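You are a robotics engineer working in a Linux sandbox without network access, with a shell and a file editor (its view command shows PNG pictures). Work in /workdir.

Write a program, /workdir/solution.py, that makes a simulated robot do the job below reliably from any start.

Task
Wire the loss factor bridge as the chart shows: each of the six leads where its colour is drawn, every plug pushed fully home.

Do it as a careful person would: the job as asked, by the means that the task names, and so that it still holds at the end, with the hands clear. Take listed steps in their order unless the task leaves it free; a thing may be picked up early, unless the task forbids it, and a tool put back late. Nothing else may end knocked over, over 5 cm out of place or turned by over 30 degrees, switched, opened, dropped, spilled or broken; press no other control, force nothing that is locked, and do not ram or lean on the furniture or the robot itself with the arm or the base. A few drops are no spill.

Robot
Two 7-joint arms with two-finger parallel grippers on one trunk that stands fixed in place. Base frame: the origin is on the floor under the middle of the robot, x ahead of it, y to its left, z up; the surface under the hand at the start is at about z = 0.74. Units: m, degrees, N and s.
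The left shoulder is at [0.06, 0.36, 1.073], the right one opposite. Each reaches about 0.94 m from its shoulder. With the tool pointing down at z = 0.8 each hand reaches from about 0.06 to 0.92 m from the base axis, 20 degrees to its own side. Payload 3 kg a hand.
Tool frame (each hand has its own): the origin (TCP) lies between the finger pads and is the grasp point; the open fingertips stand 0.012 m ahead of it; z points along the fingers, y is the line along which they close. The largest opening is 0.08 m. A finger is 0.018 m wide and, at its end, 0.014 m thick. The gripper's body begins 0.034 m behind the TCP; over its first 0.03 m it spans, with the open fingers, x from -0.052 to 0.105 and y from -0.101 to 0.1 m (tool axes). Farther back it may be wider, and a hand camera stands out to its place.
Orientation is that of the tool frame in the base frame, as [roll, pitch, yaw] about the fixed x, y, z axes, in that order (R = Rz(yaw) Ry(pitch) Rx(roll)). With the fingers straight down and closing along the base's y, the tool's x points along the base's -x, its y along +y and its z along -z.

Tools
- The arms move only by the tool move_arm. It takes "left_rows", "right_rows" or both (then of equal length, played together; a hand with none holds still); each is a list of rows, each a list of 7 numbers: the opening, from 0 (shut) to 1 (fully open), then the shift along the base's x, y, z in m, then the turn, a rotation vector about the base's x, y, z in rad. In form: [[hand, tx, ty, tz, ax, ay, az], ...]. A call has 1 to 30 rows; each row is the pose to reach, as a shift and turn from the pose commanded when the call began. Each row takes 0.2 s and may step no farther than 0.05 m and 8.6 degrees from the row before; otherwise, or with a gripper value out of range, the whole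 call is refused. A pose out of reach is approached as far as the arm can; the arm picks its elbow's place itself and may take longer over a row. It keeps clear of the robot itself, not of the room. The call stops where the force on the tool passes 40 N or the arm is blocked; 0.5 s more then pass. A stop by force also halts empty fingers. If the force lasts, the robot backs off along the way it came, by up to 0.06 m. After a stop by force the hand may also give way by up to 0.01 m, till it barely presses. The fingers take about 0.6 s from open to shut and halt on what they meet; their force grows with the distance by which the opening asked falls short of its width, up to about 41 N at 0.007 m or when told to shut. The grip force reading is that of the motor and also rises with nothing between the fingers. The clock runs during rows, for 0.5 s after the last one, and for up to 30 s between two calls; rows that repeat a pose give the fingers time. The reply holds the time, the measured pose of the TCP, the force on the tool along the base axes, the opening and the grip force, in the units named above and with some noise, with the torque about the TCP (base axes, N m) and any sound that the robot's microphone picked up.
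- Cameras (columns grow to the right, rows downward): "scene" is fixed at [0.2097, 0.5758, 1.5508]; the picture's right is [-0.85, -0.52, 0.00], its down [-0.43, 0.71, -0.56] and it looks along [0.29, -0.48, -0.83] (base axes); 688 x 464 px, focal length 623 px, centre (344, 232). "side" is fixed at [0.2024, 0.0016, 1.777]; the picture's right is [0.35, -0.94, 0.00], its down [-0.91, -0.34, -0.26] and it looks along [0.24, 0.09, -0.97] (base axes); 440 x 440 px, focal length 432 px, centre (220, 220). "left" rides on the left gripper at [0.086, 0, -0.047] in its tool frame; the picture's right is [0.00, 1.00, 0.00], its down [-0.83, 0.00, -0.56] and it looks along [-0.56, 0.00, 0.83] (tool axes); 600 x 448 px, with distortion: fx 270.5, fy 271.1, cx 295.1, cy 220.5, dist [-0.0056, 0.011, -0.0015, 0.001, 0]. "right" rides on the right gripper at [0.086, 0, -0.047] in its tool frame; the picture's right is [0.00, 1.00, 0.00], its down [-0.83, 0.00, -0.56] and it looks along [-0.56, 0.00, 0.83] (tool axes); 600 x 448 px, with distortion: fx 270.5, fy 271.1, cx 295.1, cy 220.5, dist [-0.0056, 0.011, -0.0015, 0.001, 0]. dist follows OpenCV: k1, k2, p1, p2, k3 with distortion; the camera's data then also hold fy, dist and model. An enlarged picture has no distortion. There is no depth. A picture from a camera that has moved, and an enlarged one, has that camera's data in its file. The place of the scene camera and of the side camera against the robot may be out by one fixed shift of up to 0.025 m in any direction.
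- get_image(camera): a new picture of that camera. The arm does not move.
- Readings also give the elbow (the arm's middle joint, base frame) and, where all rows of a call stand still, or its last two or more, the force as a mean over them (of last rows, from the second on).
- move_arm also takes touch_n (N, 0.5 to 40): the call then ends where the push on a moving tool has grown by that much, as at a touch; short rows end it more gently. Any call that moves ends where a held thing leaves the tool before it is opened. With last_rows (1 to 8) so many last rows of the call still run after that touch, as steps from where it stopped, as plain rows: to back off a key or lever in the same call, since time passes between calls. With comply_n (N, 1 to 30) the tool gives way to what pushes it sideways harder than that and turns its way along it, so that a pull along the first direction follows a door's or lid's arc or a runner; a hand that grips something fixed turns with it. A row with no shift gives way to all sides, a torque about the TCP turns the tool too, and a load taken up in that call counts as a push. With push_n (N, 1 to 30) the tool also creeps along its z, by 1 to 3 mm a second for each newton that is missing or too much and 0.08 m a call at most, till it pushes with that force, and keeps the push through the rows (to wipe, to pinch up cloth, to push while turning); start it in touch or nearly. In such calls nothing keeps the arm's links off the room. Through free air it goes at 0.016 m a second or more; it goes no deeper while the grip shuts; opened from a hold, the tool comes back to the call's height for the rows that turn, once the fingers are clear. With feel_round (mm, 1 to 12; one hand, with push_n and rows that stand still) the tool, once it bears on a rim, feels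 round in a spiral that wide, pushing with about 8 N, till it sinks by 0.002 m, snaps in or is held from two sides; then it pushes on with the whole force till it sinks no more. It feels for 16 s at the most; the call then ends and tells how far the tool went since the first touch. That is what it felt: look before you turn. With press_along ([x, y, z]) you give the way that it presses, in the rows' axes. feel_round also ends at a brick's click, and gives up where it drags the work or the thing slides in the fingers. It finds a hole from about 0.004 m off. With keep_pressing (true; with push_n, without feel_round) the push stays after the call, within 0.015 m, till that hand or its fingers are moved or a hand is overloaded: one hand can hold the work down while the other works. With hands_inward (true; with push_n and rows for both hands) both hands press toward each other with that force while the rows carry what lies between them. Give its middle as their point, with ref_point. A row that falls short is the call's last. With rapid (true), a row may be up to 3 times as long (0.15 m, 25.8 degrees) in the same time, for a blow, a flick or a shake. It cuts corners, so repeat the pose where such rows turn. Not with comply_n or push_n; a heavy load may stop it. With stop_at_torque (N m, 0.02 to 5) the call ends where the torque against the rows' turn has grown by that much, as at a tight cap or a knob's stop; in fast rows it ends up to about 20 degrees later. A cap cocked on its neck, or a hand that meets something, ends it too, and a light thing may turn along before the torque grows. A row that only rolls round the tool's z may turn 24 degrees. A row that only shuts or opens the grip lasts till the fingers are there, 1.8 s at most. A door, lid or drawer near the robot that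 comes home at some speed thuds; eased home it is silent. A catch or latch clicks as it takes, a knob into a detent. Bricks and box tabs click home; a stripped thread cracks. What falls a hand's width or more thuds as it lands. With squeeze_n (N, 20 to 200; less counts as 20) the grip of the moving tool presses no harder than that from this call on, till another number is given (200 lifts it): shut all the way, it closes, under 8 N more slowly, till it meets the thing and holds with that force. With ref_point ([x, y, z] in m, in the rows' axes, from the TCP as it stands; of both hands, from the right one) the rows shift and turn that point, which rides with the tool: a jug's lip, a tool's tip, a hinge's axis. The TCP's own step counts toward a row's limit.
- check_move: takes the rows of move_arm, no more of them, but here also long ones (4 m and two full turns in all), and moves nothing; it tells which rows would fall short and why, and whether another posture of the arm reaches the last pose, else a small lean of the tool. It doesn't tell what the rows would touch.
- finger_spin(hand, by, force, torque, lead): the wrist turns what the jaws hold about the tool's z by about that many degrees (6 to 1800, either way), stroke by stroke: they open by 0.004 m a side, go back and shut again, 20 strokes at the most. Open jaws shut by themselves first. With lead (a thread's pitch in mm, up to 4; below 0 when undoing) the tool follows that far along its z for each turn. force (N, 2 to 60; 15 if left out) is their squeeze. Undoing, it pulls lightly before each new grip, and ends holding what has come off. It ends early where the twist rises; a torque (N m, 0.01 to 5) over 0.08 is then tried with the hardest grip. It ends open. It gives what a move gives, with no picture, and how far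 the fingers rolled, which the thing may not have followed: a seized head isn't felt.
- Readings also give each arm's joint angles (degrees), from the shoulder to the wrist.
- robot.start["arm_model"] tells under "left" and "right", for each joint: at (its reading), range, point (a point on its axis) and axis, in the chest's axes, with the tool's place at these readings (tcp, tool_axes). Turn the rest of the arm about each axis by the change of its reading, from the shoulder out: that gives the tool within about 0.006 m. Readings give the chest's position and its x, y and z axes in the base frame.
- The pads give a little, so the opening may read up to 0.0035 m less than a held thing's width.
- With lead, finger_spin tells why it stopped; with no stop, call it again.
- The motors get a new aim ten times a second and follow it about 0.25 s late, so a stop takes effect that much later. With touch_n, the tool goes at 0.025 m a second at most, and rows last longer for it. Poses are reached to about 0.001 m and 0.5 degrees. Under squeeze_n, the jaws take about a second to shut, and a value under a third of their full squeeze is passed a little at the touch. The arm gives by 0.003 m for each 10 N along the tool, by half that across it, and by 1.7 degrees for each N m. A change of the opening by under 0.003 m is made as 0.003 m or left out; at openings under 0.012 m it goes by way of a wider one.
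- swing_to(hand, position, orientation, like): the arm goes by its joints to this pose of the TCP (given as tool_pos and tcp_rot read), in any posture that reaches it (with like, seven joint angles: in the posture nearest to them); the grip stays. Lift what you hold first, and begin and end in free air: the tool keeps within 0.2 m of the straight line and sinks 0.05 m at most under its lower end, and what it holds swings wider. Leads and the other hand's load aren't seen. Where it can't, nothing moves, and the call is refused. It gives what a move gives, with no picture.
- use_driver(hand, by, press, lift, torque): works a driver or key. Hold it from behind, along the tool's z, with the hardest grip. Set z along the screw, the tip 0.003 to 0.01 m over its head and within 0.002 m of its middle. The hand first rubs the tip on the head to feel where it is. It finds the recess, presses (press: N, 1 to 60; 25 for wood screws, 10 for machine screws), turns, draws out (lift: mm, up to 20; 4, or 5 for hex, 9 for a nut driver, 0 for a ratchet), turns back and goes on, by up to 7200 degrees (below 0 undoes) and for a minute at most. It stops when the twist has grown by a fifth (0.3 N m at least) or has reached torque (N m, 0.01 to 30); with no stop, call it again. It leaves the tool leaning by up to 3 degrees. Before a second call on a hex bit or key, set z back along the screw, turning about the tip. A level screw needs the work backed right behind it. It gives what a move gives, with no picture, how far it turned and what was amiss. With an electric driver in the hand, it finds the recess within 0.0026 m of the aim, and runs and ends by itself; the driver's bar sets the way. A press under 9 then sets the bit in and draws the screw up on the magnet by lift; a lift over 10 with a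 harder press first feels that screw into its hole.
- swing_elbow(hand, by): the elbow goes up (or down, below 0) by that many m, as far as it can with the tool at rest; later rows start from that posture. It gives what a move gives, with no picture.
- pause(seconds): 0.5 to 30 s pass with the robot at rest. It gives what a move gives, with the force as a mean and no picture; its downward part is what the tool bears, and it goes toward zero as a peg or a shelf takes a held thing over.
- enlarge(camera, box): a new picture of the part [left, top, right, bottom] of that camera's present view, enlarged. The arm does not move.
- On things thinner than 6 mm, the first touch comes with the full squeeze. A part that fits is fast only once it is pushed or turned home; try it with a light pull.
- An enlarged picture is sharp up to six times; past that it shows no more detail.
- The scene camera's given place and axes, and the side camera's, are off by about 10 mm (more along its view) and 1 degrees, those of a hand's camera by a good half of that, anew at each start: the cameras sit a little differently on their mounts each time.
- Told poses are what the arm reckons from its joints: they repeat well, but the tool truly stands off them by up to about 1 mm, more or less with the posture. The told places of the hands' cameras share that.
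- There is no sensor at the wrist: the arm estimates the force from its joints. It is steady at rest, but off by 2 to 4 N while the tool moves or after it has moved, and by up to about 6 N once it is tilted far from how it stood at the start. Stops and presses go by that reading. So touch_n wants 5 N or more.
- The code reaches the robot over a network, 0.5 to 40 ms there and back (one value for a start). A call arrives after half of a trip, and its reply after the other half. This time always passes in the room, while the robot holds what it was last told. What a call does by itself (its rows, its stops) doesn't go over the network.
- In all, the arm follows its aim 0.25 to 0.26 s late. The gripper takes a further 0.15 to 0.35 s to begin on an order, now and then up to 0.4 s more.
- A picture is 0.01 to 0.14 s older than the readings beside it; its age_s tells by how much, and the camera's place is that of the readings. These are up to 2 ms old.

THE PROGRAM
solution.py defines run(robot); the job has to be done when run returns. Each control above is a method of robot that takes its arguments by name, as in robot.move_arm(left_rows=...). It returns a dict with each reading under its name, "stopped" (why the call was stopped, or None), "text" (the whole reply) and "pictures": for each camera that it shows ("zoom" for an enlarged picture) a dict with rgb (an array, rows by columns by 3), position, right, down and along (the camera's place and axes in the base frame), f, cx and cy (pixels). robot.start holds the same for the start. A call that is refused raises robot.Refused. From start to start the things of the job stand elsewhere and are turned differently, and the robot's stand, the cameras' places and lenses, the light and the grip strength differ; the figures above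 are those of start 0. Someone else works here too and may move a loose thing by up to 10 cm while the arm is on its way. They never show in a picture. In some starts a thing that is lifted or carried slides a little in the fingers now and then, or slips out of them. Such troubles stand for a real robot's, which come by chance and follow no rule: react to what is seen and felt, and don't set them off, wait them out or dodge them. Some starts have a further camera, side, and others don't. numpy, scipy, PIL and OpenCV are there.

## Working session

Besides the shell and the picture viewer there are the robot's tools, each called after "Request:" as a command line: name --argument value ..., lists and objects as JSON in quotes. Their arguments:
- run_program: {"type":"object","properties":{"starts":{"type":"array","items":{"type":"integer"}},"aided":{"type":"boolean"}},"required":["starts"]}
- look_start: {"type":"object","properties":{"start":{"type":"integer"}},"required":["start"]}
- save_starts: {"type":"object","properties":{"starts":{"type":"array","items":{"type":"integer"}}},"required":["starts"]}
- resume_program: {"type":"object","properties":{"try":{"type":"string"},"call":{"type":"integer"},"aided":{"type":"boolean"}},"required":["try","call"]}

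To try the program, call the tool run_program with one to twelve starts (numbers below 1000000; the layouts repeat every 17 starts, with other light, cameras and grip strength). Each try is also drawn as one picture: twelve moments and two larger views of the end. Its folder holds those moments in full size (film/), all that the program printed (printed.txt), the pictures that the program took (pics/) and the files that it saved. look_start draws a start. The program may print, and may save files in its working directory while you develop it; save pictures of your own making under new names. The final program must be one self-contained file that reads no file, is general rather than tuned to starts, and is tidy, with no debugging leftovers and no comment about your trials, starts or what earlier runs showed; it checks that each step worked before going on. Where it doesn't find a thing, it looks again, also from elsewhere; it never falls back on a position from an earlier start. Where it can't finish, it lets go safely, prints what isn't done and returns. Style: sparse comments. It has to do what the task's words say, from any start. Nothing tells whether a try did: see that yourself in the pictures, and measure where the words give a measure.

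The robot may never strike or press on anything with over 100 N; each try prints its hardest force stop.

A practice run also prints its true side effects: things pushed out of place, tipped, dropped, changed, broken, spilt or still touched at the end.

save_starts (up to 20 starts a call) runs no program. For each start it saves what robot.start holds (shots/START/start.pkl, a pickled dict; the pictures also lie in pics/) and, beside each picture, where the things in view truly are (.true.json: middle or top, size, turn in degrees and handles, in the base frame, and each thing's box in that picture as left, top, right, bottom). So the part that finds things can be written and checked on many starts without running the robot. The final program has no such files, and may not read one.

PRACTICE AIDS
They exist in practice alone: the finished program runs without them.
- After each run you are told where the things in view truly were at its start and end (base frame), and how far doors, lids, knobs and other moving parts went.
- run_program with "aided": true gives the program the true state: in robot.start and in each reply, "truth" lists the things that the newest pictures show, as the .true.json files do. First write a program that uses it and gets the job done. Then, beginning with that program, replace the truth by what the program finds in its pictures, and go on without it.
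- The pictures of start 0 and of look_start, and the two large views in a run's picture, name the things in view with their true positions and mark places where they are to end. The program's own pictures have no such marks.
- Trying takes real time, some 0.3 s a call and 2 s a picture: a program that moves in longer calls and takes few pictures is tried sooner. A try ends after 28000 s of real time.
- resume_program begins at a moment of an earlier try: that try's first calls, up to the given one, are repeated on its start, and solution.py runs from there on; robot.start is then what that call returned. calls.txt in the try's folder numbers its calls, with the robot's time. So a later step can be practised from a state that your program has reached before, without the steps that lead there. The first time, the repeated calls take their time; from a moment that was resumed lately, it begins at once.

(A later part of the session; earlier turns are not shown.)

```bash
cd /workdir && wc -l src/*.py && cat src/70_job.py
```

```text
  284 src/10_base.py
  160 src/20_sockets.py
  150 src/30_plugs.py
  181 src/40_table.py
   93 src/45_cables.py
  162 src/50_grips.py
  187 src/60_hand.py
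  386 src/70_job.py
   35 src/debug.py
   12 src/probe.py
   16 src/survey_main.py
 1666 total


NEAR_LEADS, FAR_LEADS = list(WIRING)[:4], list(WIRING)[4:]
# Where along the row the far leads' plugs wait, clear of the other leads: the outer plug first.
WAITING_SPOTS = {9: 0.42, 11: 0.35, 7: -0.39, 1: -0.32}
SEARCH_PLACES = [(ahead + shift, left + shift) for shift in (0.0, 0.05, -0.06)
                 for ahead, left in ((0.0, 0.42), (-0.13, 0.37), (-0.13, 0.12), (-0.13, -0.12), (-0.13, -0.37), (0.0, -0.42))]
MOST_STEPS, MOST_TROUBLES = 150, 14


class Job:
    """Keeps track of the leads and sockets and chooses what to do next."""

    def __init__(self, robot):
        self.hands = [Hand(robot, name) for name in SIDE]
        self.filled, self.ends, self.failed_grips, self.out_of_reach = {}, {}, [], []
        self.shifts, self.hoists = dict.fromkeys(LEAD_OF, 0), dict.fromkeys(WIRING, 0)
        self.row = self.table = None

    def prepare(self):
        for hand in self.hands:
            hand.follow(hand.way_to((0.44, 0.5 * hand.side, 1.06), (180 * hand.side, 0, 0)), rest=0)
        for hand in self.hands:
            calibrate(hand, find_row(hand))
            if not self.table:
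                self.row, self.table = hand.row, Table(hand.row)
            for left in (0.12, 0.37):
                self.look(hand, -0.13, left * hand.side, 0.335)
            hand.park()

    def use(self, hand):
        for other in self.hands:
            if other is not hand and other.row:
                other.park()
        if hand.swivel()[0] < 5:
            dbg("   lost posture", hand.name)  # DBG
            hand.take_posture()
        return hand

    def covers(self, hand):
        home = [home_plug(self.row, socket).world(PLUG_BODY * 1.2) for socket in self.filled]
        return [instruments(self.row), *hand_covers(hand), *home]

    def look(self, hand, ahead, left, distance):
        """Maps the table from above the given place."""
        target = self.row.place(np.clip(ahead, -0.2, 0.03 if abs(left) > 0.33 else -0.03), left, LYING_Z)
        for tilt in (24, 16, 8, 0):
            angles = (self.row.yaw, tilt, 0)
            position = hand.aimed(target, distance, angles, 10)
            if hand.stretch(position, angles) > EASY_STRETCH - 0.01:
                break
        self.use(hand).travel(hand.way_to(position, angles), rest=2)
        self.table.update(hand.picture([70, 0, 530, 345]), self.covers(hand))

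    def hand_for(self, point):
        """The hand that is at work already if it reaches the point with ease, else the nearer one."""
        return min(self.hands, key=lambda hand: -hand.side * point[1] + 0.3 * np.linalg.norm(hand.position - point))

    def was_seen(self, *plugs):
        """Looks at those places that have not been seen since the last move; True if there were none."""
        seen = True
        for plug in plugs:
            if not self.table.is_fresh(plug.middle):
                self.look(self.hand_for(plug.middle), *self.row.local(plug.middle), 0.305)
                self.table.fresh[self.table.cell(plug.middle)], seen = True, False
                plug.score = min(plug.score, UNSURE)  # a plug that is seen again gets a new entry
        return seen

    def assign(self):
        """Gives each socket its plug, left to left so that no lead is twisted. Returns the colours in doubt."""
        self.ends, doubts = {socket: home_plug(self.row, socket) for socket in self.filled}, []
        for colour in COLOURS:
            sockets = [k for k in range(12) if WIRING[LEAD_OF[k]] == colour and k not in self.filled]
            plugs = sorted((plug for plug in self.table.plugs if plug.colour == colour), key=lambda plug: -plug.score)
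            if sockets and sum(plug.score > SURE for plug in plugs) != len(sockets):
                doubts.append(colour)
            self.ends.update(zip(sockets, sorted(plugs[:len(sockets)], key=lambda plug: -self.row.local(plug.middle)[1])))
        return doubts

    def locate(self):
        """Looks again at plugs that are in doubt, and searches the table from other places for those missing."""
        side = min(self.hands, key=lambda hand: hand.position[2]).side
        while doubts := self.assign():
            if self.was_seen(*(plug for plug in self.table.plugs if plug.colour in doubts)):
                if self.table.searches >= (len(SEARCH_PLACES) if len(self.ends) < 12 else 6):
                    return
                dbg("search", self.table.searches, [(p.colour, np.round(self.row.local(p.middle), 2).tolist(), round(float(p.score), 2)) for p in self.table.plugs if p.colour in doubts])  # DBG
                ahead, left = SEARCH_PLACES[self.table.searches]
                self.table.searches += 1
                self.look(self.hand_for(self.row.place(ahead, side * left, 1.0)), ahead, side * left, 0.335)

    def lift_off(self, grip):
        """Waypoints that bring the gripped plug out from under a cable before or behind it, and off the table."""
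        start, plug = grip.position, grip.plug
        front = self.table.kinds(plug.world(block(np.arange(0.016, 0.032, CELL), np.arange(-5, 6) * CELL, (0,))))
        foreign = ~np.isin(front, (UNSEEN, BARE, COLOURS.index("yellow"), COLOURS.index(plug.colour)))
        if self.table.cover(plug, grip.offset + 0.012, 1) > 0.002 or foreign.mean() > 0.15:
            way = [start + 0.004 * UP, start + 0.012 * UP - min(max(grip.room - 0.01, 0.02), 0.04) * plug.axis]
        elif grip.room < 0.12 and not grip.traps:
            slides = grip.room < 0.04 and self.row.local(plug.along(0.06))[0] < -0.05
            way = [start + 0.008 * UP + 0.03 * slides * heading(plug.yaw)]
            way.append(np.r_[way[0][:2], TABLE_Z + 0.13])
        else:
            way = [start + 0.03 * UP]
        return [(position, grip.angles) for position in way]

    def way_along(self, grip, position, angles):
        """Waypoints from a grip, along a lane in front of the plugs that are home, to a pose."""
        way = self.lift_off(grip)
        (ahead, left), (end_ahead, end_left) = self.row.local(way[-1][0]), self.row.local(position)
        lane = -0.17 if abs(left - end_left) > 0.15 else -0.125
        return way + [(self.row.place(min(ahead, lane), left, position[2]), grip.angles),
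                      (self.row.place(min(end_ahead, lane), end_left, position[2]), angles), (position, angles)]

    def way_over(self, grip, position, angles):
        """Waypoints that lift the whole lead clear of the others, set its far plug down first and end at a pose."""
        left, end_left = self.row.local(grip.position)[1], self.row.local(position)[1]
        beside = end_left + 0.13 * np.sign(left - end_left)
        places = [(-0.14, np.clip(left, -0.3, 0.3), HOIST_Z), (-0.14, beside, HOIST_Z), (-0.14, beside, HOIST_Z - 0.09),
                  (-0.19, beside, HOIST_Z - 0.17)]
        return self.lift_off(grip) + [(self.row.place(*place), angles) for place in places] + [(position, angles)]

    def come_over(self, hand, grip, ends):
        """Brings the hand over the plug; False if it could not take it so, or bring it to the given poses."""
        grip.angles[0] = (wrap(grip.angles[0] * hand.side - 70) + 70) * hand.side
        way = (hand, grip.flip, grip.tilt)
        if (not all(hand.in_reach(*pose) for pose in [(grip.position, grip.angles), (grip.hover(), grip.angles), *ends])
                or any(np.linalg.norm(grip.position - spot) < 0.02 and way == old for spot, old in self.out_of_reach)):
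            return False
        if self.use(hand).travel(hand.way_to(grip.hover(), grip.angles), gap=grip.gap, rest=2):
            hand.keep_elbow_out()
            if hand.can_reach(grip.position, grip.angles):
                return True
        dbg("   cannot come over", hand.name, grip.position, grip.angles, hand.reply["stopped"], np.round(hand.read("joint angles")))  # DBG
        self.out_of_reach.append((grip.position, way))
        return False

    def look_closer(self, hand, grip):
        """Takes a close look from above and gives the corrected grip, or None if things are not as they seemed."""
        plug = grip.plug
        view, covers = hand.close_up([plug.middle, grip.position], 0.055), self.covers(hand)
        self.table.update(view, covers)
        near = [other for other in self.table.plugs if other.colour == plug.colour and other.distance(plug) < 0.02
                and abs(wrap(other.yaw - plug.yaw)) < 25]
        if not near:
            dbg("!! gone", plug.colour)  # DBG
            return None
        plug = near[0]
        if not isinstance(grip, Tow):
            fitted, body, pin = fit_plug(view, plug, (0.003, 0.003, 0.002, 0.1, 0.06), covers)
            dbg("   fit", fitted.middle, "yaw %.1f pitch %.1f agree %.2f %.2f score %.2f" % (fitted.yaw, fitted.pitch, body, pin, plug.score))  # DBG
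            self.table.forget(plug)
            if body < 0.4 and plug.score < SURE:
                self.table.refuted.append(plug)
                return None
            plug = fitted if body > 0.4 else plug
            self.table.plugs.append(plug)
        closer = best_grip(self.table, self.filled, plug, grip_kind(grip), self.failed_grips)
        dbg("   grip", closer and (type(closer).__name__, closer.flip, closer.tilt, getattr(closer, "skew", 0), getattr(closer, "offset", 0), getattr(closer, "clearance", 0), bool(closer.traps), round(float(closer.cost), 2)), round(float(grip.cost), 2))  # DBG
        if not closer or closer.cost > grip.cost + 2.5 or np.linalg.norm(closer.position - grip.position) > 0.04:
            return None
        closer.angles[0] = grip.angles[0] + wrap(closer.angles[0] - grip.angles[0])
        return closer

    def take(self, hand, grip):
        self.table.go_stale()
        self.failed_grips.append(grip)
        hand.take(grip)
        self.failed_grips.pop()
        self.table.forget(grip.plug)
        hand.close_up([grip.plug.along(-0.015), grip.plug.along(PIN_TIP), grip.position], 0.03)  # DBG

    def plug_in(self, socket):
        """Puts the socket's plug in if one hand can do it all; False if none can."""
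        plug = self.ends[socket]
        grip = best_grip(self.table, self.filled, plug, TO_PLUG_IN, self.failed_grips)
        if not grip or grip.cost + 3 * grip.traps > 4.5 + 1.5 * self.shifts[socket]:
            dbg("no direct grip for", socket, grip and (round(float(grip.cost), 1), bool(grip.traps)))  # DBG
            return False
        for hand in sorted(self.hands, key=lambda hand: hand.effort(grip, self.row.sockets[socket])):
            front = hand.front_of(socket)
            home = (self.row.place(-0.01, SOCKET_SPOTS[socket], SOCKET_Z + 0.01), front[0][1])
            if self.come_over(hand, grip, front + [home]):
                dbg("PLUG", plug.colour, np.round(self.row.local(plug.middle), 3), round(plug.yaw), "->", socket, hand.name)  # DBG
                if grip := self.look_closer(hand, grip):
                    self.take(hand, grip)
                    hand.carry(self.way_along(grip, *front[0]))
                    hand.insert(socket, self.filled)
                    self.check(hand, socket, 0.003)
                return True
        return False

    def check(self, hand, socket, allowed):
        """Sees that the socket's plug stands out by no more than is allowed, and pushes it again if it does."""
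        self.filled.pop(socket, None)
        for _ in range(3):
            found = hand.seated(socket)
            if not found:
                raise Trouble(f"socket {socket + 1} is empty")
            if found[1] < allowed:
                self.filled[socket] = hand, found[1]
                return
            if hand.push_again(found[0], socket):
                allowed = 0.003
        raise Trouble(f"the plug in socket {socket + 1} does not go home")

    def free_spots(self, socket, goal, whole=False):
        """Places to lay the socket's plug down, near a given one along the row; the best first."""
        plug, spots = self.ends[socket], []
        others = {k: end for k, end in self.ends.items() if k != socket and not (whole and k == MATE[socket])}
        kind = self.table.without(plug)
        patch = block(np.arange(-0.034, 0.04, 0.003), np.arange(-0.033, 0.034, 0.003), (0,))
        for ahead, left in itertools.product(np.arange(-0.265, -0.099, 0.015), np.arange(-0.435, 0.44, 0.015)):
            there = Plug(plug.colour, self.row.place(ahead, left, LYING_Z), self.row.inward)
            kinds = kind[self.table.cell(there.world(patch))]
            cost = 6 * abs(left - goal) + 4 * abs(ahead + 0.15) + 16 * np.mean(kinds >= 0) + np.mean(kinds == UNSEEN)
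            cost += max(hand.cramp(there.along(-0.045) + 0.07 * UP, (0, GRIP_TILT, 0)) for hand in self.hands)
            cost += 40 * max(min(0.04 + 0.02 * self.shifts[socket], 0.1) - there.distance(plug), 0)
            cost += 40 * max(span(there, others.get(MATE[socket], there)) - (CABLE_LENGTH - 0.04), 0)
            for k, other in others.items():
                cost += 5 * (other.distance(there) < 0.055)
                if k == MATE[socket] or (other.colour == plug.colour and k not in self.filled):
                    cost += 4 * (on_its_side(self.row, socket, there, k, other) < 0.04)
            spots.append((cost, there))
        return sorted(spots, key=lambda spot: spot[0])

    def ways_to_shift(self, plug, spots, kinds):
        """The (grip, hand, spot) by which the plug could be moved to one of the spots; the best first."""
        ways = []
        grips = [best_grip(self.table, self.filled, plug, kind, self.failed_grips) for kind in kinds]
        for grip, hand in itertools.product(filter(None, grips), self.hands):
            for cost, there in (spot for spot in spots if grip.can_bring(spot[1])):
                position, angles = grip.pose_for(there, hand.side)
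                if (hand.in_reach(position + 0.06 * UP, angles) and hand.in_reach(position, angles)
                        and hand_is_clear(self.row, self.filled, position, angles, 0.026)):
                    cost += grip.cost + hand.effort(grip, there.middle) + hand.cramp(position + 0.06 * UP, angles)
                    ways.append((cost, grip, hand, there))
                    break
        return [way[1:] for way in sorted(ways, key=lambda way: way[0])]

    def shift(self, socket, goal=None, whole=False):
        """Lays the plug, or with it the whole lead, down near the goal along the row, or near by; False if no hand can."""
        plug = self.ends[socket]
        spots = self.free_spots(socket, self.row.local(plug.middle)[1] if goal is None else goal, whole)
        if not self.was_seen(spots[0][1]):
            return True
        for grip, hand, there in self.ways_to_shift(plug, spots, TO_HOIST if whole else TO_SHIFT):
            if not (whole and grip.traps) and self.come_over(hand, grip, []):
                dbg("PULL" if isinstance(grip, Tow) else "SHIFT", socket, plug.colour, np.round(self.row.local(plug.middle), 3), round(plug.yaw), "->", np.round(self.row.local(there.middle), 3), hand.name)  # DBG
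                if grip := self.look_closer(hand, grip):
                    self.shifts[socket] += 1
                    self.hoists[LEAD_OF[socket]] += whole
                    self.take(hand, grip)
                    position, angles = grip.pose_for(there, hand.side)
                    if isinstance(grip, Tow):
                        self.table.plugs.append(there)
                        hand.tow(grip, position)
                    else:
                        if whole: dbg("LIFT")  # DBG
                        above = np.r_[position[:2], TABLE_Z + 0.045 if grip.traps else CARRY_Z]
                        hand.carry((self.way_over if whole else self.way_along)(grip, above, angles))
                        self.table.plugs.append(hand.lay_down())
                        hand.release()
                return True
        dbg("!! cannot shift", socket)  # DBG
        return False

    def hoist(self, sockets):
        """Lifts a lead whose plugs are both loose clear of all others and lays it down in the middle."""
        lead = LEAD_OF[sockets[0]]
        if self.hoists[lead] >= 2 or any(k in self.filled for k in lead):
            return False
        goal = np.clip(SOCKET_SPOTS[list(lead)].mean(), -0.1, 0.1)
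        return any(self.shift(k, goal, whole=True) for k in sorted(sockets, key=lambda k: -self.table.free_run(self.ends[k])))

    def clear_the_way(self, forecast):
        """Moves a far lead's plug aside if a cable would come to lie on it; True if there was something to see to."""
        for socket, goal in WAITING_SPOTS.items():
            lead = LEAD_OF[socket]
            if (all(k in self.ends and k not in self.filled for k in lead) and not self.shifts[socket]
                    and abs(self.row.local(self.ends[socket].middle)[1]) < abs(goal) - 0.03
                    and any(map(forecast.in_the_way, lead))
                    and (not self.was_seen(self.ends[socket]) or self.shift(socket, goal))):
                return True
        return False

    def advance(self, lead):
        """Plugs in an end of a far lead, or brings one nearer by as much as its cable allows."""
        sockets = [k for k in lead if k not in self.filled]
        if not self.was_seen(*(self.ends[k] for k in sockets)):
            return True
        if any(self.table.free_run(self.ends[k]) < CABLE_LENGTH for k in sockets) and self.hoist(sockets):
            return True
        forecast = Forecast(self.row, self.ends, self.filled, [lead])
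        if any(forecast.strain(k, MATE[k] in self.filled) < 0.5 and self.plug_in(k) for k in sockets):
            return True

        def gain(k):
            home = home_plug(self.row, k)
            return self.ends[k].distance(home) - self.free_spots(k, SOCKET_SPOTS[k])[0][1].distance(home) - 0.02 * self.shifts[k]

        return any(self.shift(k, SOCKET_SPOTS[k]) for k in sorted(sockets, key=gain, reverse=True))

    def step(self):
        """Takes one look, or moves one plug."""
        self.locate()
        missing = {WIRING[LEAD_OF[k]] for k in LEAD_OF if k not in self.ends}
        if any(self.hoist([k]) for k in self.ends if self.ends[k].colour in missing):
            return
        near, far = ([lead for lead in leads if WIRING[lead] not in missing] for leads in (NEAR_LEADS, FAR_LEADS))
        forecast = Forecast(self.row, self.ends, self.filled, near)
        cost, order = forecast.best(forecast.filled)
        dbg("plan %.2f" % cost, [(k, round(r, 2)) for k, r in order])  # DBG
        if order and self.clear_the_way(forecast):
            return
        for socket, _ in order:
            if not self.was_seen(self.ends[socket], self.ends[MATE[socket]]) or self.plug_in(socket) or self.shift(socket):
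                return
        if not any(self.advance(lead) for lead in far if any(k not in self.filled for k in lead)):
            self.table.go_stale()
            self.out_of_reach.clear()
            raise Trouble("no loose plug can be found and reached")

    def inspect(self):
        """Looks once more at every plug that was put in."""
        for hand in self.hands:
            for socket, (by, standing_out) in sorted(self.filled.items(), reverse=hand.side < 0):
                if by is hand:
                    self.check(self.use(hand), socket, standing_out + 0.0008)

    def put_back(self, hand):
        """Lays the held plug down halfway back to where it was taken, or where its cable stops the hand."""
        ahead, left = self.row.local(hand.position)
        socket = min((k for k in self.ends if k not in self.filled), key=lambda k: self.ends[k].distance(hand.taken))
        there = self.free_spots(socket, (left + self.row.local(hand.taken.middle)[1]) / 2)[0][1]
        angles = (self.row.yaw + 180 * round((hand.angles[0] - self.row.yaw) / 180), hand.angles[1], 0)
        hand.travel([(self.row.place(min(ahead, -0.08), left, hand.position[2] + 0.005), None),
                     (np.r_[(there.middle - attitude(angles) @ hand.held[0])[:2], CARRY_Z], angles)], touch_n=TUG_N)
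        hand.give_way()
        self.table.plugs.append(hand.lay_down())
        hand.release()

    def make_safe(self):
        """Lays down whatever a hand still holds, and lifts the hands off the table."""
        for hand in self.hands:
            hand.give_way()
            if hand.held:
                self.put_back(hand)
            elif hand.position[2] < TRAVEL_Z - 0.005:
                hand.rise()

    def work(self):
        """Goes on till all plugs are home and inspected, or till too much has gone wrong; True if it is done."""
        self.prepare()
        troubles = 0
        for _ in range(MOST_STEPS):
            try:
                self.make_safe()
                if troubles > MOST_TROUBLES:
                    break
                if len(self.filled) == len(LEAD_OF):
                    self.inspect()
                    return True
                self.step()
            except Exception as trouble:
                if not isinstance(trouble, Trouble): import traceback; dbg("!!", traceback.format_exc())  # DBG
                print(trouble)
                troubles += 1
        return False


def run(robot):
    job, done = Job(robot), False
    try:
        done = job.work()
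    except (Trouble, robot.Refused) as trouble:
        print(trouble)
    for hand in job.hands:
        with contextlib.suppress(Trouble, robot.Refused):
            if hand.held:
                hand.lay_down()
                hand.release()
        hand.park()
    dbg("!! filled", sorted(job.filled))  # DBG
    loose = [f"the {WIRING[LEAD_OF[k]]} plug of socket {k + 1}" for k in sorted(LEAD_OF) if k not in job.filled]
    print("All six leads are wired." if done else f"Not done: {', '.join(loose) or 'the last inspection'}.")
```

```bash
cd /workdir && cat src/45_cables.py src/50_grips.py
```

```text
CABLE_LENGTH = 0.45
SHARES = np.linspace(0, 1, 45)[:, None]
BLEND = np.array([1, 5, 10, 10, 5, 1]) * SHARES ** np.arange(6) * (1 - SHARES) ** np.arange(5, -1, -1)


def cable_between(first, second):
    """The likely course, seen from above, of a lead's cable between its two plugs."""
    a, b = first.along(PLUG_TAIL)[:2], second.along(PLUG_TAIL)[:2]
    back_a, back_b = -first.axis[:2], -second.axis[:2]
    back = (back_a + back_b) / 2
    wide = unit(b - a) * max(0.03 - 0.12 * np.linalg.norm(b - a), 0)
    curves = np.array([BLEND @ [a, a + 0.3 * depth * back_a, 0.75 * a + 0.25 * b + depth * back - wide,
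                                0.25 * a + 0.75 * b + depth * back + wide, b + 0.3 * depth * back_b, b]
                       for depth in np.arange(0.02, 0.36, 0.01)])
    return curves[np.abs(np.linalg.norm(np.diff(curves, axis=1), axis=2).sum(1) - CABLE_LENGTH).argmin()]


def chance_of_cover(cable, plug):
    """How likely a cable that is foreseen along this course will lie over or close beside the plug."""
    run = np.r_[0, np.linalg.norm(np.diff(cable, axis=0), axis=1).cumsum()]
    doubt = 0.012 + 0.12 * np.minimum(run, run[-1] - run)
    body = np.array([plug.along(s)[:2] for s in (-0.02, -0.005, 0.01)])
    distance = np.linalg.norm(cable[:, None] - body, axis=2).min(1)
    return float((np.minimum(0.02 / doubt, 1) * np.exp(-(np.maximum(distance - 0.013, 0) / doubt) ** 2)).max())


def encloses(cable, plug):
    return cv2.pointPolygonTest(cable.astype(np.float32), tuple(map(float, plug.middle[:2])), False) > 0


def home_plug(row, socket):
    return Plug(WIRING[LEAD_OF[socket]], row.sockets[socket] - 0.016 * row.inward, row.inward)


def span(first, second):
    return float(np.linalg.norm(first.along(PLUG_TAIL) - second.along(PLUG_TAIL)))


def on_its_side(row, socket, plug, other_socket, other):
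    """How far a plug lies to that side of another on which its socket is; below zero they have changed sides."""
    return (row.local(plug.middle)[1] - row.local(other.middle)[1]) * np.sign(other_socket - socket)


class Forecast:
    """Foresees which loose plugs the cables will come to lie on, and the order that spares them best."""

    def __init__(self, row, ends, filled, leads):
        self.row, self.ends, self.filled, self.leads = row, ends, frozenset(filled), leads
        for name in ("cable", "cover", "strain", "best"):
            setattr(self, name, functools.cache(getattr(self, name)))

    def end(self, socket, is_home):
        return home_plug(self.row, socket) if is_home else self.ends[socket]

    def cable(self, lead, done):
        return cable_between(*(self.end(socket, socket in done) for socket in lead))

    def cover(self, socket, lead, done):
        plug, cable = self.ends[socket], self.cable(lead, done)
        grip = Grip(plug, 0, GRIP_TILT, 0, -0.006, 0.0022)
        if done and self.row.local(plug.middle)[0] > -0.1 and not grip.is_clear(self.row, done):
            return max(0.5, chance_of_cover(cable, plug))
        chance = max(chance_of_cover(cable, plug), 0.15 * len(done) * encloses(cable, plug))
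        return chance * (0.3 if done == self.filled.intersection(lead) else 1.0)

    def risk(self, socket, leads, done):
        return sum(self.cover(socket, lead, done.intersection(lead)) for lead in leads if socket not in lead)

    def strain(self, socket, mate_is_home):
        """A cost for twisting the lead or dragging its other plug along."""
        home, mate = home_plug(self.row, socket), self.end(MATE[socket], mate_is_home)
        margin = on_its_side(self.row, socket, home, MATE[socket], mate)
        return 0.6 * (margin < 0) + 0.4 * (margin < 0.035) + 1.0 * (span(home, mate) > CABLE_LENGTH + 0.01)

    def best(self, done):
        """The least cost of bringing the other plugs home, and that order with each plug's risk of being covered."""
        plans, loose = [], set(itertools.chain(*self.leads)) - done
        for socket in loose:
            cost, order = self.best(done | {socket})
            risk = self.risk(socket, self.leads, done)
            cost += 0.2 * sum(self.risk(other, [LEAD_OF[socket]], done | {socket}) for other in loose)
            cost += risk + self.strain(socket, MATE[socket] in done) - 0.0005 * socket * len(done)
            plans.append((cost, [(socket, risk), *order]))
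        return min(plans, default=(0.0, []))

    def in_the_way(self, socket):
        """Whether any lead will at some time lie round or near this socket's plug."""
        states = [(lead, self.filled.union(done).intersection(lead))
                  for lead in self.leads for done in (lead[:1], lead[1:], lead)]
        return any(self.cover(socket, lead, done) > 0.1 or encloses(self.cable(lead, done), self.ends[socket])
                   for lead, done in states)


GRIP_TILT = 35
FINGER = np.array([[x, y, z] for z, thick, half in ((0.0125, 0.0145, 0.0095), (-0.036, 0.027, 0.012))
                   for x in (-half, half) for y in (0, thick)])
PALM = block((-0.03, 0.03), (-0.102, 0.102), (-0.036, -0.10))
HAND = np.vstack([block(np.linspace(-0.03, 0.03, 9), np.linspace(-0.102, 0.102, 19), (-0.036, -0.055, -0.075, -0.10)),
                  block((-0.053,), (-0.017, 0, 0.017), (-0.044, -0.06, -0.08)),
                  block((0.073, 0.097), (-0.023, 0, 0.023), (-0.05,)), block((0.117,), (-0.023, 0, 0.023), (-0.07,)),
                  block((-0.06, 0.06), (-0.06, 0.06), (-0.14, -0.2, -0.26))])


def fingers(gap):
    return [(FINGER + [0, gap / 2, 0]) * [1, side, 1] for side in (1, -1)]


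def hand_covers(arm):
    return [arm.at() + part @ arm.axes().T for part in (*fingers(arm.read("finger_gap")), PALM)]


def instruments(row):
    return np.array([row.place(*corner) for corner in block((0, 0.11), (-0.325, 0.325), (TABLE_Z, 0.87))])


def hand_is_clear(row, filled, position, angles, gap):
    """Whether the hand keeps off the instruments, the chart and the plugs that are home."""
    points = position + np.vstack([HAND, *fingers(gap)]) @ attitude(angles).T
    ahead, left = row.local(points)
    height = points[:, 2] - TABLE_Z
    top = np.select([ahead > 0.11, ahead > 0.03, ahead > -0.001], [1.0, 0.133, 0.084], -1.0)
    if ((np.abs(left) < 0.33) & (height < top)).any():
        return False
    low = left[height < np.select([ahead > -0.042, ahead > -0.07], [0.052, 0.044], -1.0)]
    return not (np.abs(low[:, None] - SOCKET_SPOTS[list(filled)]) < 0.012).any()


def grip_kind(grip):
    return type(grip), grip.flip, grip.tilt


def tip_drop(tilt):
    return 0.012 * np.cos(np.radians(tilt)) + 0.009 * np.sin(np.radians(tilt))


class Grip:
    """A way to take a lying plug: from behind (flip 0) or from its pin's side (flip 180), offset along it."""

    widths = (0.0125, 0.0175)
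    offsets = (-0.006, -0.011, -0.002, 0.0005, 0.006, 0.011)

    def __init__(self, plug, flip, tilt, skew, offset, clearance):
        self.plug, self.flip, self.tilt, self.skew, self.offset = plug, flip, tilt, skew, offset
        self.clearance, self.traps, self.room = clearance, False, np.inf
        self.angles = np.array([wrap(plug.yaw + flip + skew), tilt, 0.0])
        self.gap = 0.025 + 0.0005 * abs(skew)
        self.position = plug.along(offset)
        self.position[2] = max(self.position[2], LYING_Z - 0.0007) - PLUG_RADIUS + clearance + tip_drop(tilt)
        self.cost = (3 * bool(flip) + (GRIP_TILT - tilt) / 20 + abs(skew) / 10 + 60 * abs(offset + 0.006)
                     + 0.1 * (clearance > 0.003))

    def hover(self):
        return self.position - 0.04 * heading(self.angles[0]) + 0.06 * UP

    def is_clear(self, row, filled):
        return hand_is_clear(row, filled, self.position, self.angles, self.gap)

    def held(self):
        """The plug as it will sit in the tool frame once the jaws have squared it."""
        axis = heading(self.angles[0] - self.flip) * np.cos(np.radians(self.plug.pitch)) + self.plug.axis[2] * UP
        middle = self.plug.along(self.offset) - self.offset * axis
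        return (middle - self.position) @ attitude(self.angles), axis @ attitude(self.angles)

    def can_bring(self, there):
        return not self.traps or there.distance(self.plug) < 0.13

    def pose_for(self, there, side):
        """The hand's pose when the plug lies there."""
        angles = (there.yaw + self.flip * side, self.tilt, 0)
        return there.middle - attitude(angles) @ self.held()[0], angles

    def under_fingers(self, inner):
        spread = np.arange(inner, self.gap / 2 + 0.0165, 0.002)
        patch = block(np.arange(-0.011, 0.0151, 0.002), np.r_[spread, -spread], (0,))
        return Plug(None, self.position, heading(self.angles[0])).world(patch)

    def on_plugs(self, table, points):
        share = 0.0
        for other in table.plugs:
            if 0.012 < other.distance(self.plug) < 0.25 and other.score > SURE:
                s, t = (points - other.middle) @ other.axis, np.abs((points - other.middle) @ other.across)
                share += np.mean((s > -0.03) & (s < 0.031) & (t < np.where(np.abs(s + 0.002) < 0.019, 0.009, 0.004)))
        return 60 * share + 3 * (share > 0)

    def weigh(self, table, crossings):
        """Adds a cost for what lies where the fingers come down, and for a cable that they would trap."""
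        points = self.under_fingers(0.0105 + 0.00025 * abs(self.skew))
        cables = np.mean(table.kinds(points) >= 0) * (12 if self.clearance < 0.003 else 3)
        cover = table.cover(self.plug, self.offset - 0.012, self.offset + 0.012)
        self.room = min(crossings, default=np.inf)
        self.traps = table.cover(self.plug, -1, self.offset + 0.012) > 0.002 or self.room < 0.012
        self.cost += cables + self.on_plugs(table, points) + 4 * self.traps + 100 * cover


class RearGrip(Grip):
    """A grip that leaves enough of the plug free to push it home."""

    offsets = Grip.offsets[:4]


class Tow(Grip):
    """A way to take a plug's cable, further back, and tow the plug out."""

    widths = (0.0003, 0.006)

    def __init__(self, plug, flip, tilt, course, k):
        self.plug, self.flip, self.tilt, self.behind = plug, flip, tilt, 0.005 * k
        self.traps, self.room = False, np.inf
        self.back = unit(course[k + 2] - course[k - 2])
        self.angles, self.gap = np.array([wrap(yaw_of(-self.back) + flip), tilt, 0.0]), 0.014
        self.position = np.r_[course[k, :2], TABLE_Z + tip_drop(tilt) - 0.0005]
        self.cost = 2.5 + 3 * bool(flip) + abs(tilt - 22) / 40 + 0.08 * abs(k - 4) + 3 * (1 + self.back @ plug.axis)

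    def can_bring(self, there):
        move = there.middle - self.plug.middle
        back = move @ self.back
        return 0.05 < back < min(self.room - 0.02, 0.25) and np.linalg.norm(move - back * self.back) < min(back, 0.08)

    def pose_for(self, there, side):
        return self.position + (there.middle - self.plug.middle) * [1, 1, 0] + 0.004 * UP, self.angles

    def weigh(self, table, crossings):
        self.room = min(crossings[crossings > self.behind], default=np.inf) - self.behind
        points = self.under_fingers(0.001)
        kinds = table.kinds(points)
        aside = np.abs((points - self.position) @ heading(self.angles[0] + 90))
        own = kinds == COLOURS.index(self.plug.colour)
        clutter = np.where(own, aside > 0.005, kinds >= 0)
        self.cost += (70 * clutter.mean() + self.on_plugs(table, points) + 4 * np.mean(kinds == UNSEEN)
                      + 3 * (1 - own[aside < 0.002].mean()) + 5 * (self.room < 0.09))


def best_grip(table, filled, plug, kind, failed):
    """The cheapest grip of a kind (class, flip, tilt) with the hand clear of the instruments, or None."""
    if kind[0] is Tow:
        course = table.trace(plug)
        grips = [Tow(plug, *kind[1:], course, k) for k in range(3, len(course) - 2)]
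    else:
        grips = [kind[0](plug, *kind[1:], skew, offset, clearance) for skew in range(-28, 29, 7)
                 for offset in kind[0].offsets for clearance in (0.0022, 0.0045)]
    crossings = table.crossings(plug)
    for grip in grips:
        grip.weigh(table, crossings)
        for old in failed:
            distance = np.linalg.norm((old.position - grip.position)[:2])
            if old.widths == grip.widths and distance < 0.02:
                grip.cost += 1.5 + 2 * (distance < 0.004 and old.tilt == grip.tilt)
    return next((grip for grip in sorted(grips, key=lambda grip: grip.cost) if grip.is_clear(table.row, filled)), None)


TO_PLUG_IN = (RearGrip, 0, GRIP_TILT)
TO_HOIST = [(Grip, 0, GRIP_TILT), (Grip, 0, 22)]
TO_SHIFT = list(itertools.product((Grip, Tow), (0, 180), (GRIP_TILT, 22, 10)))
```

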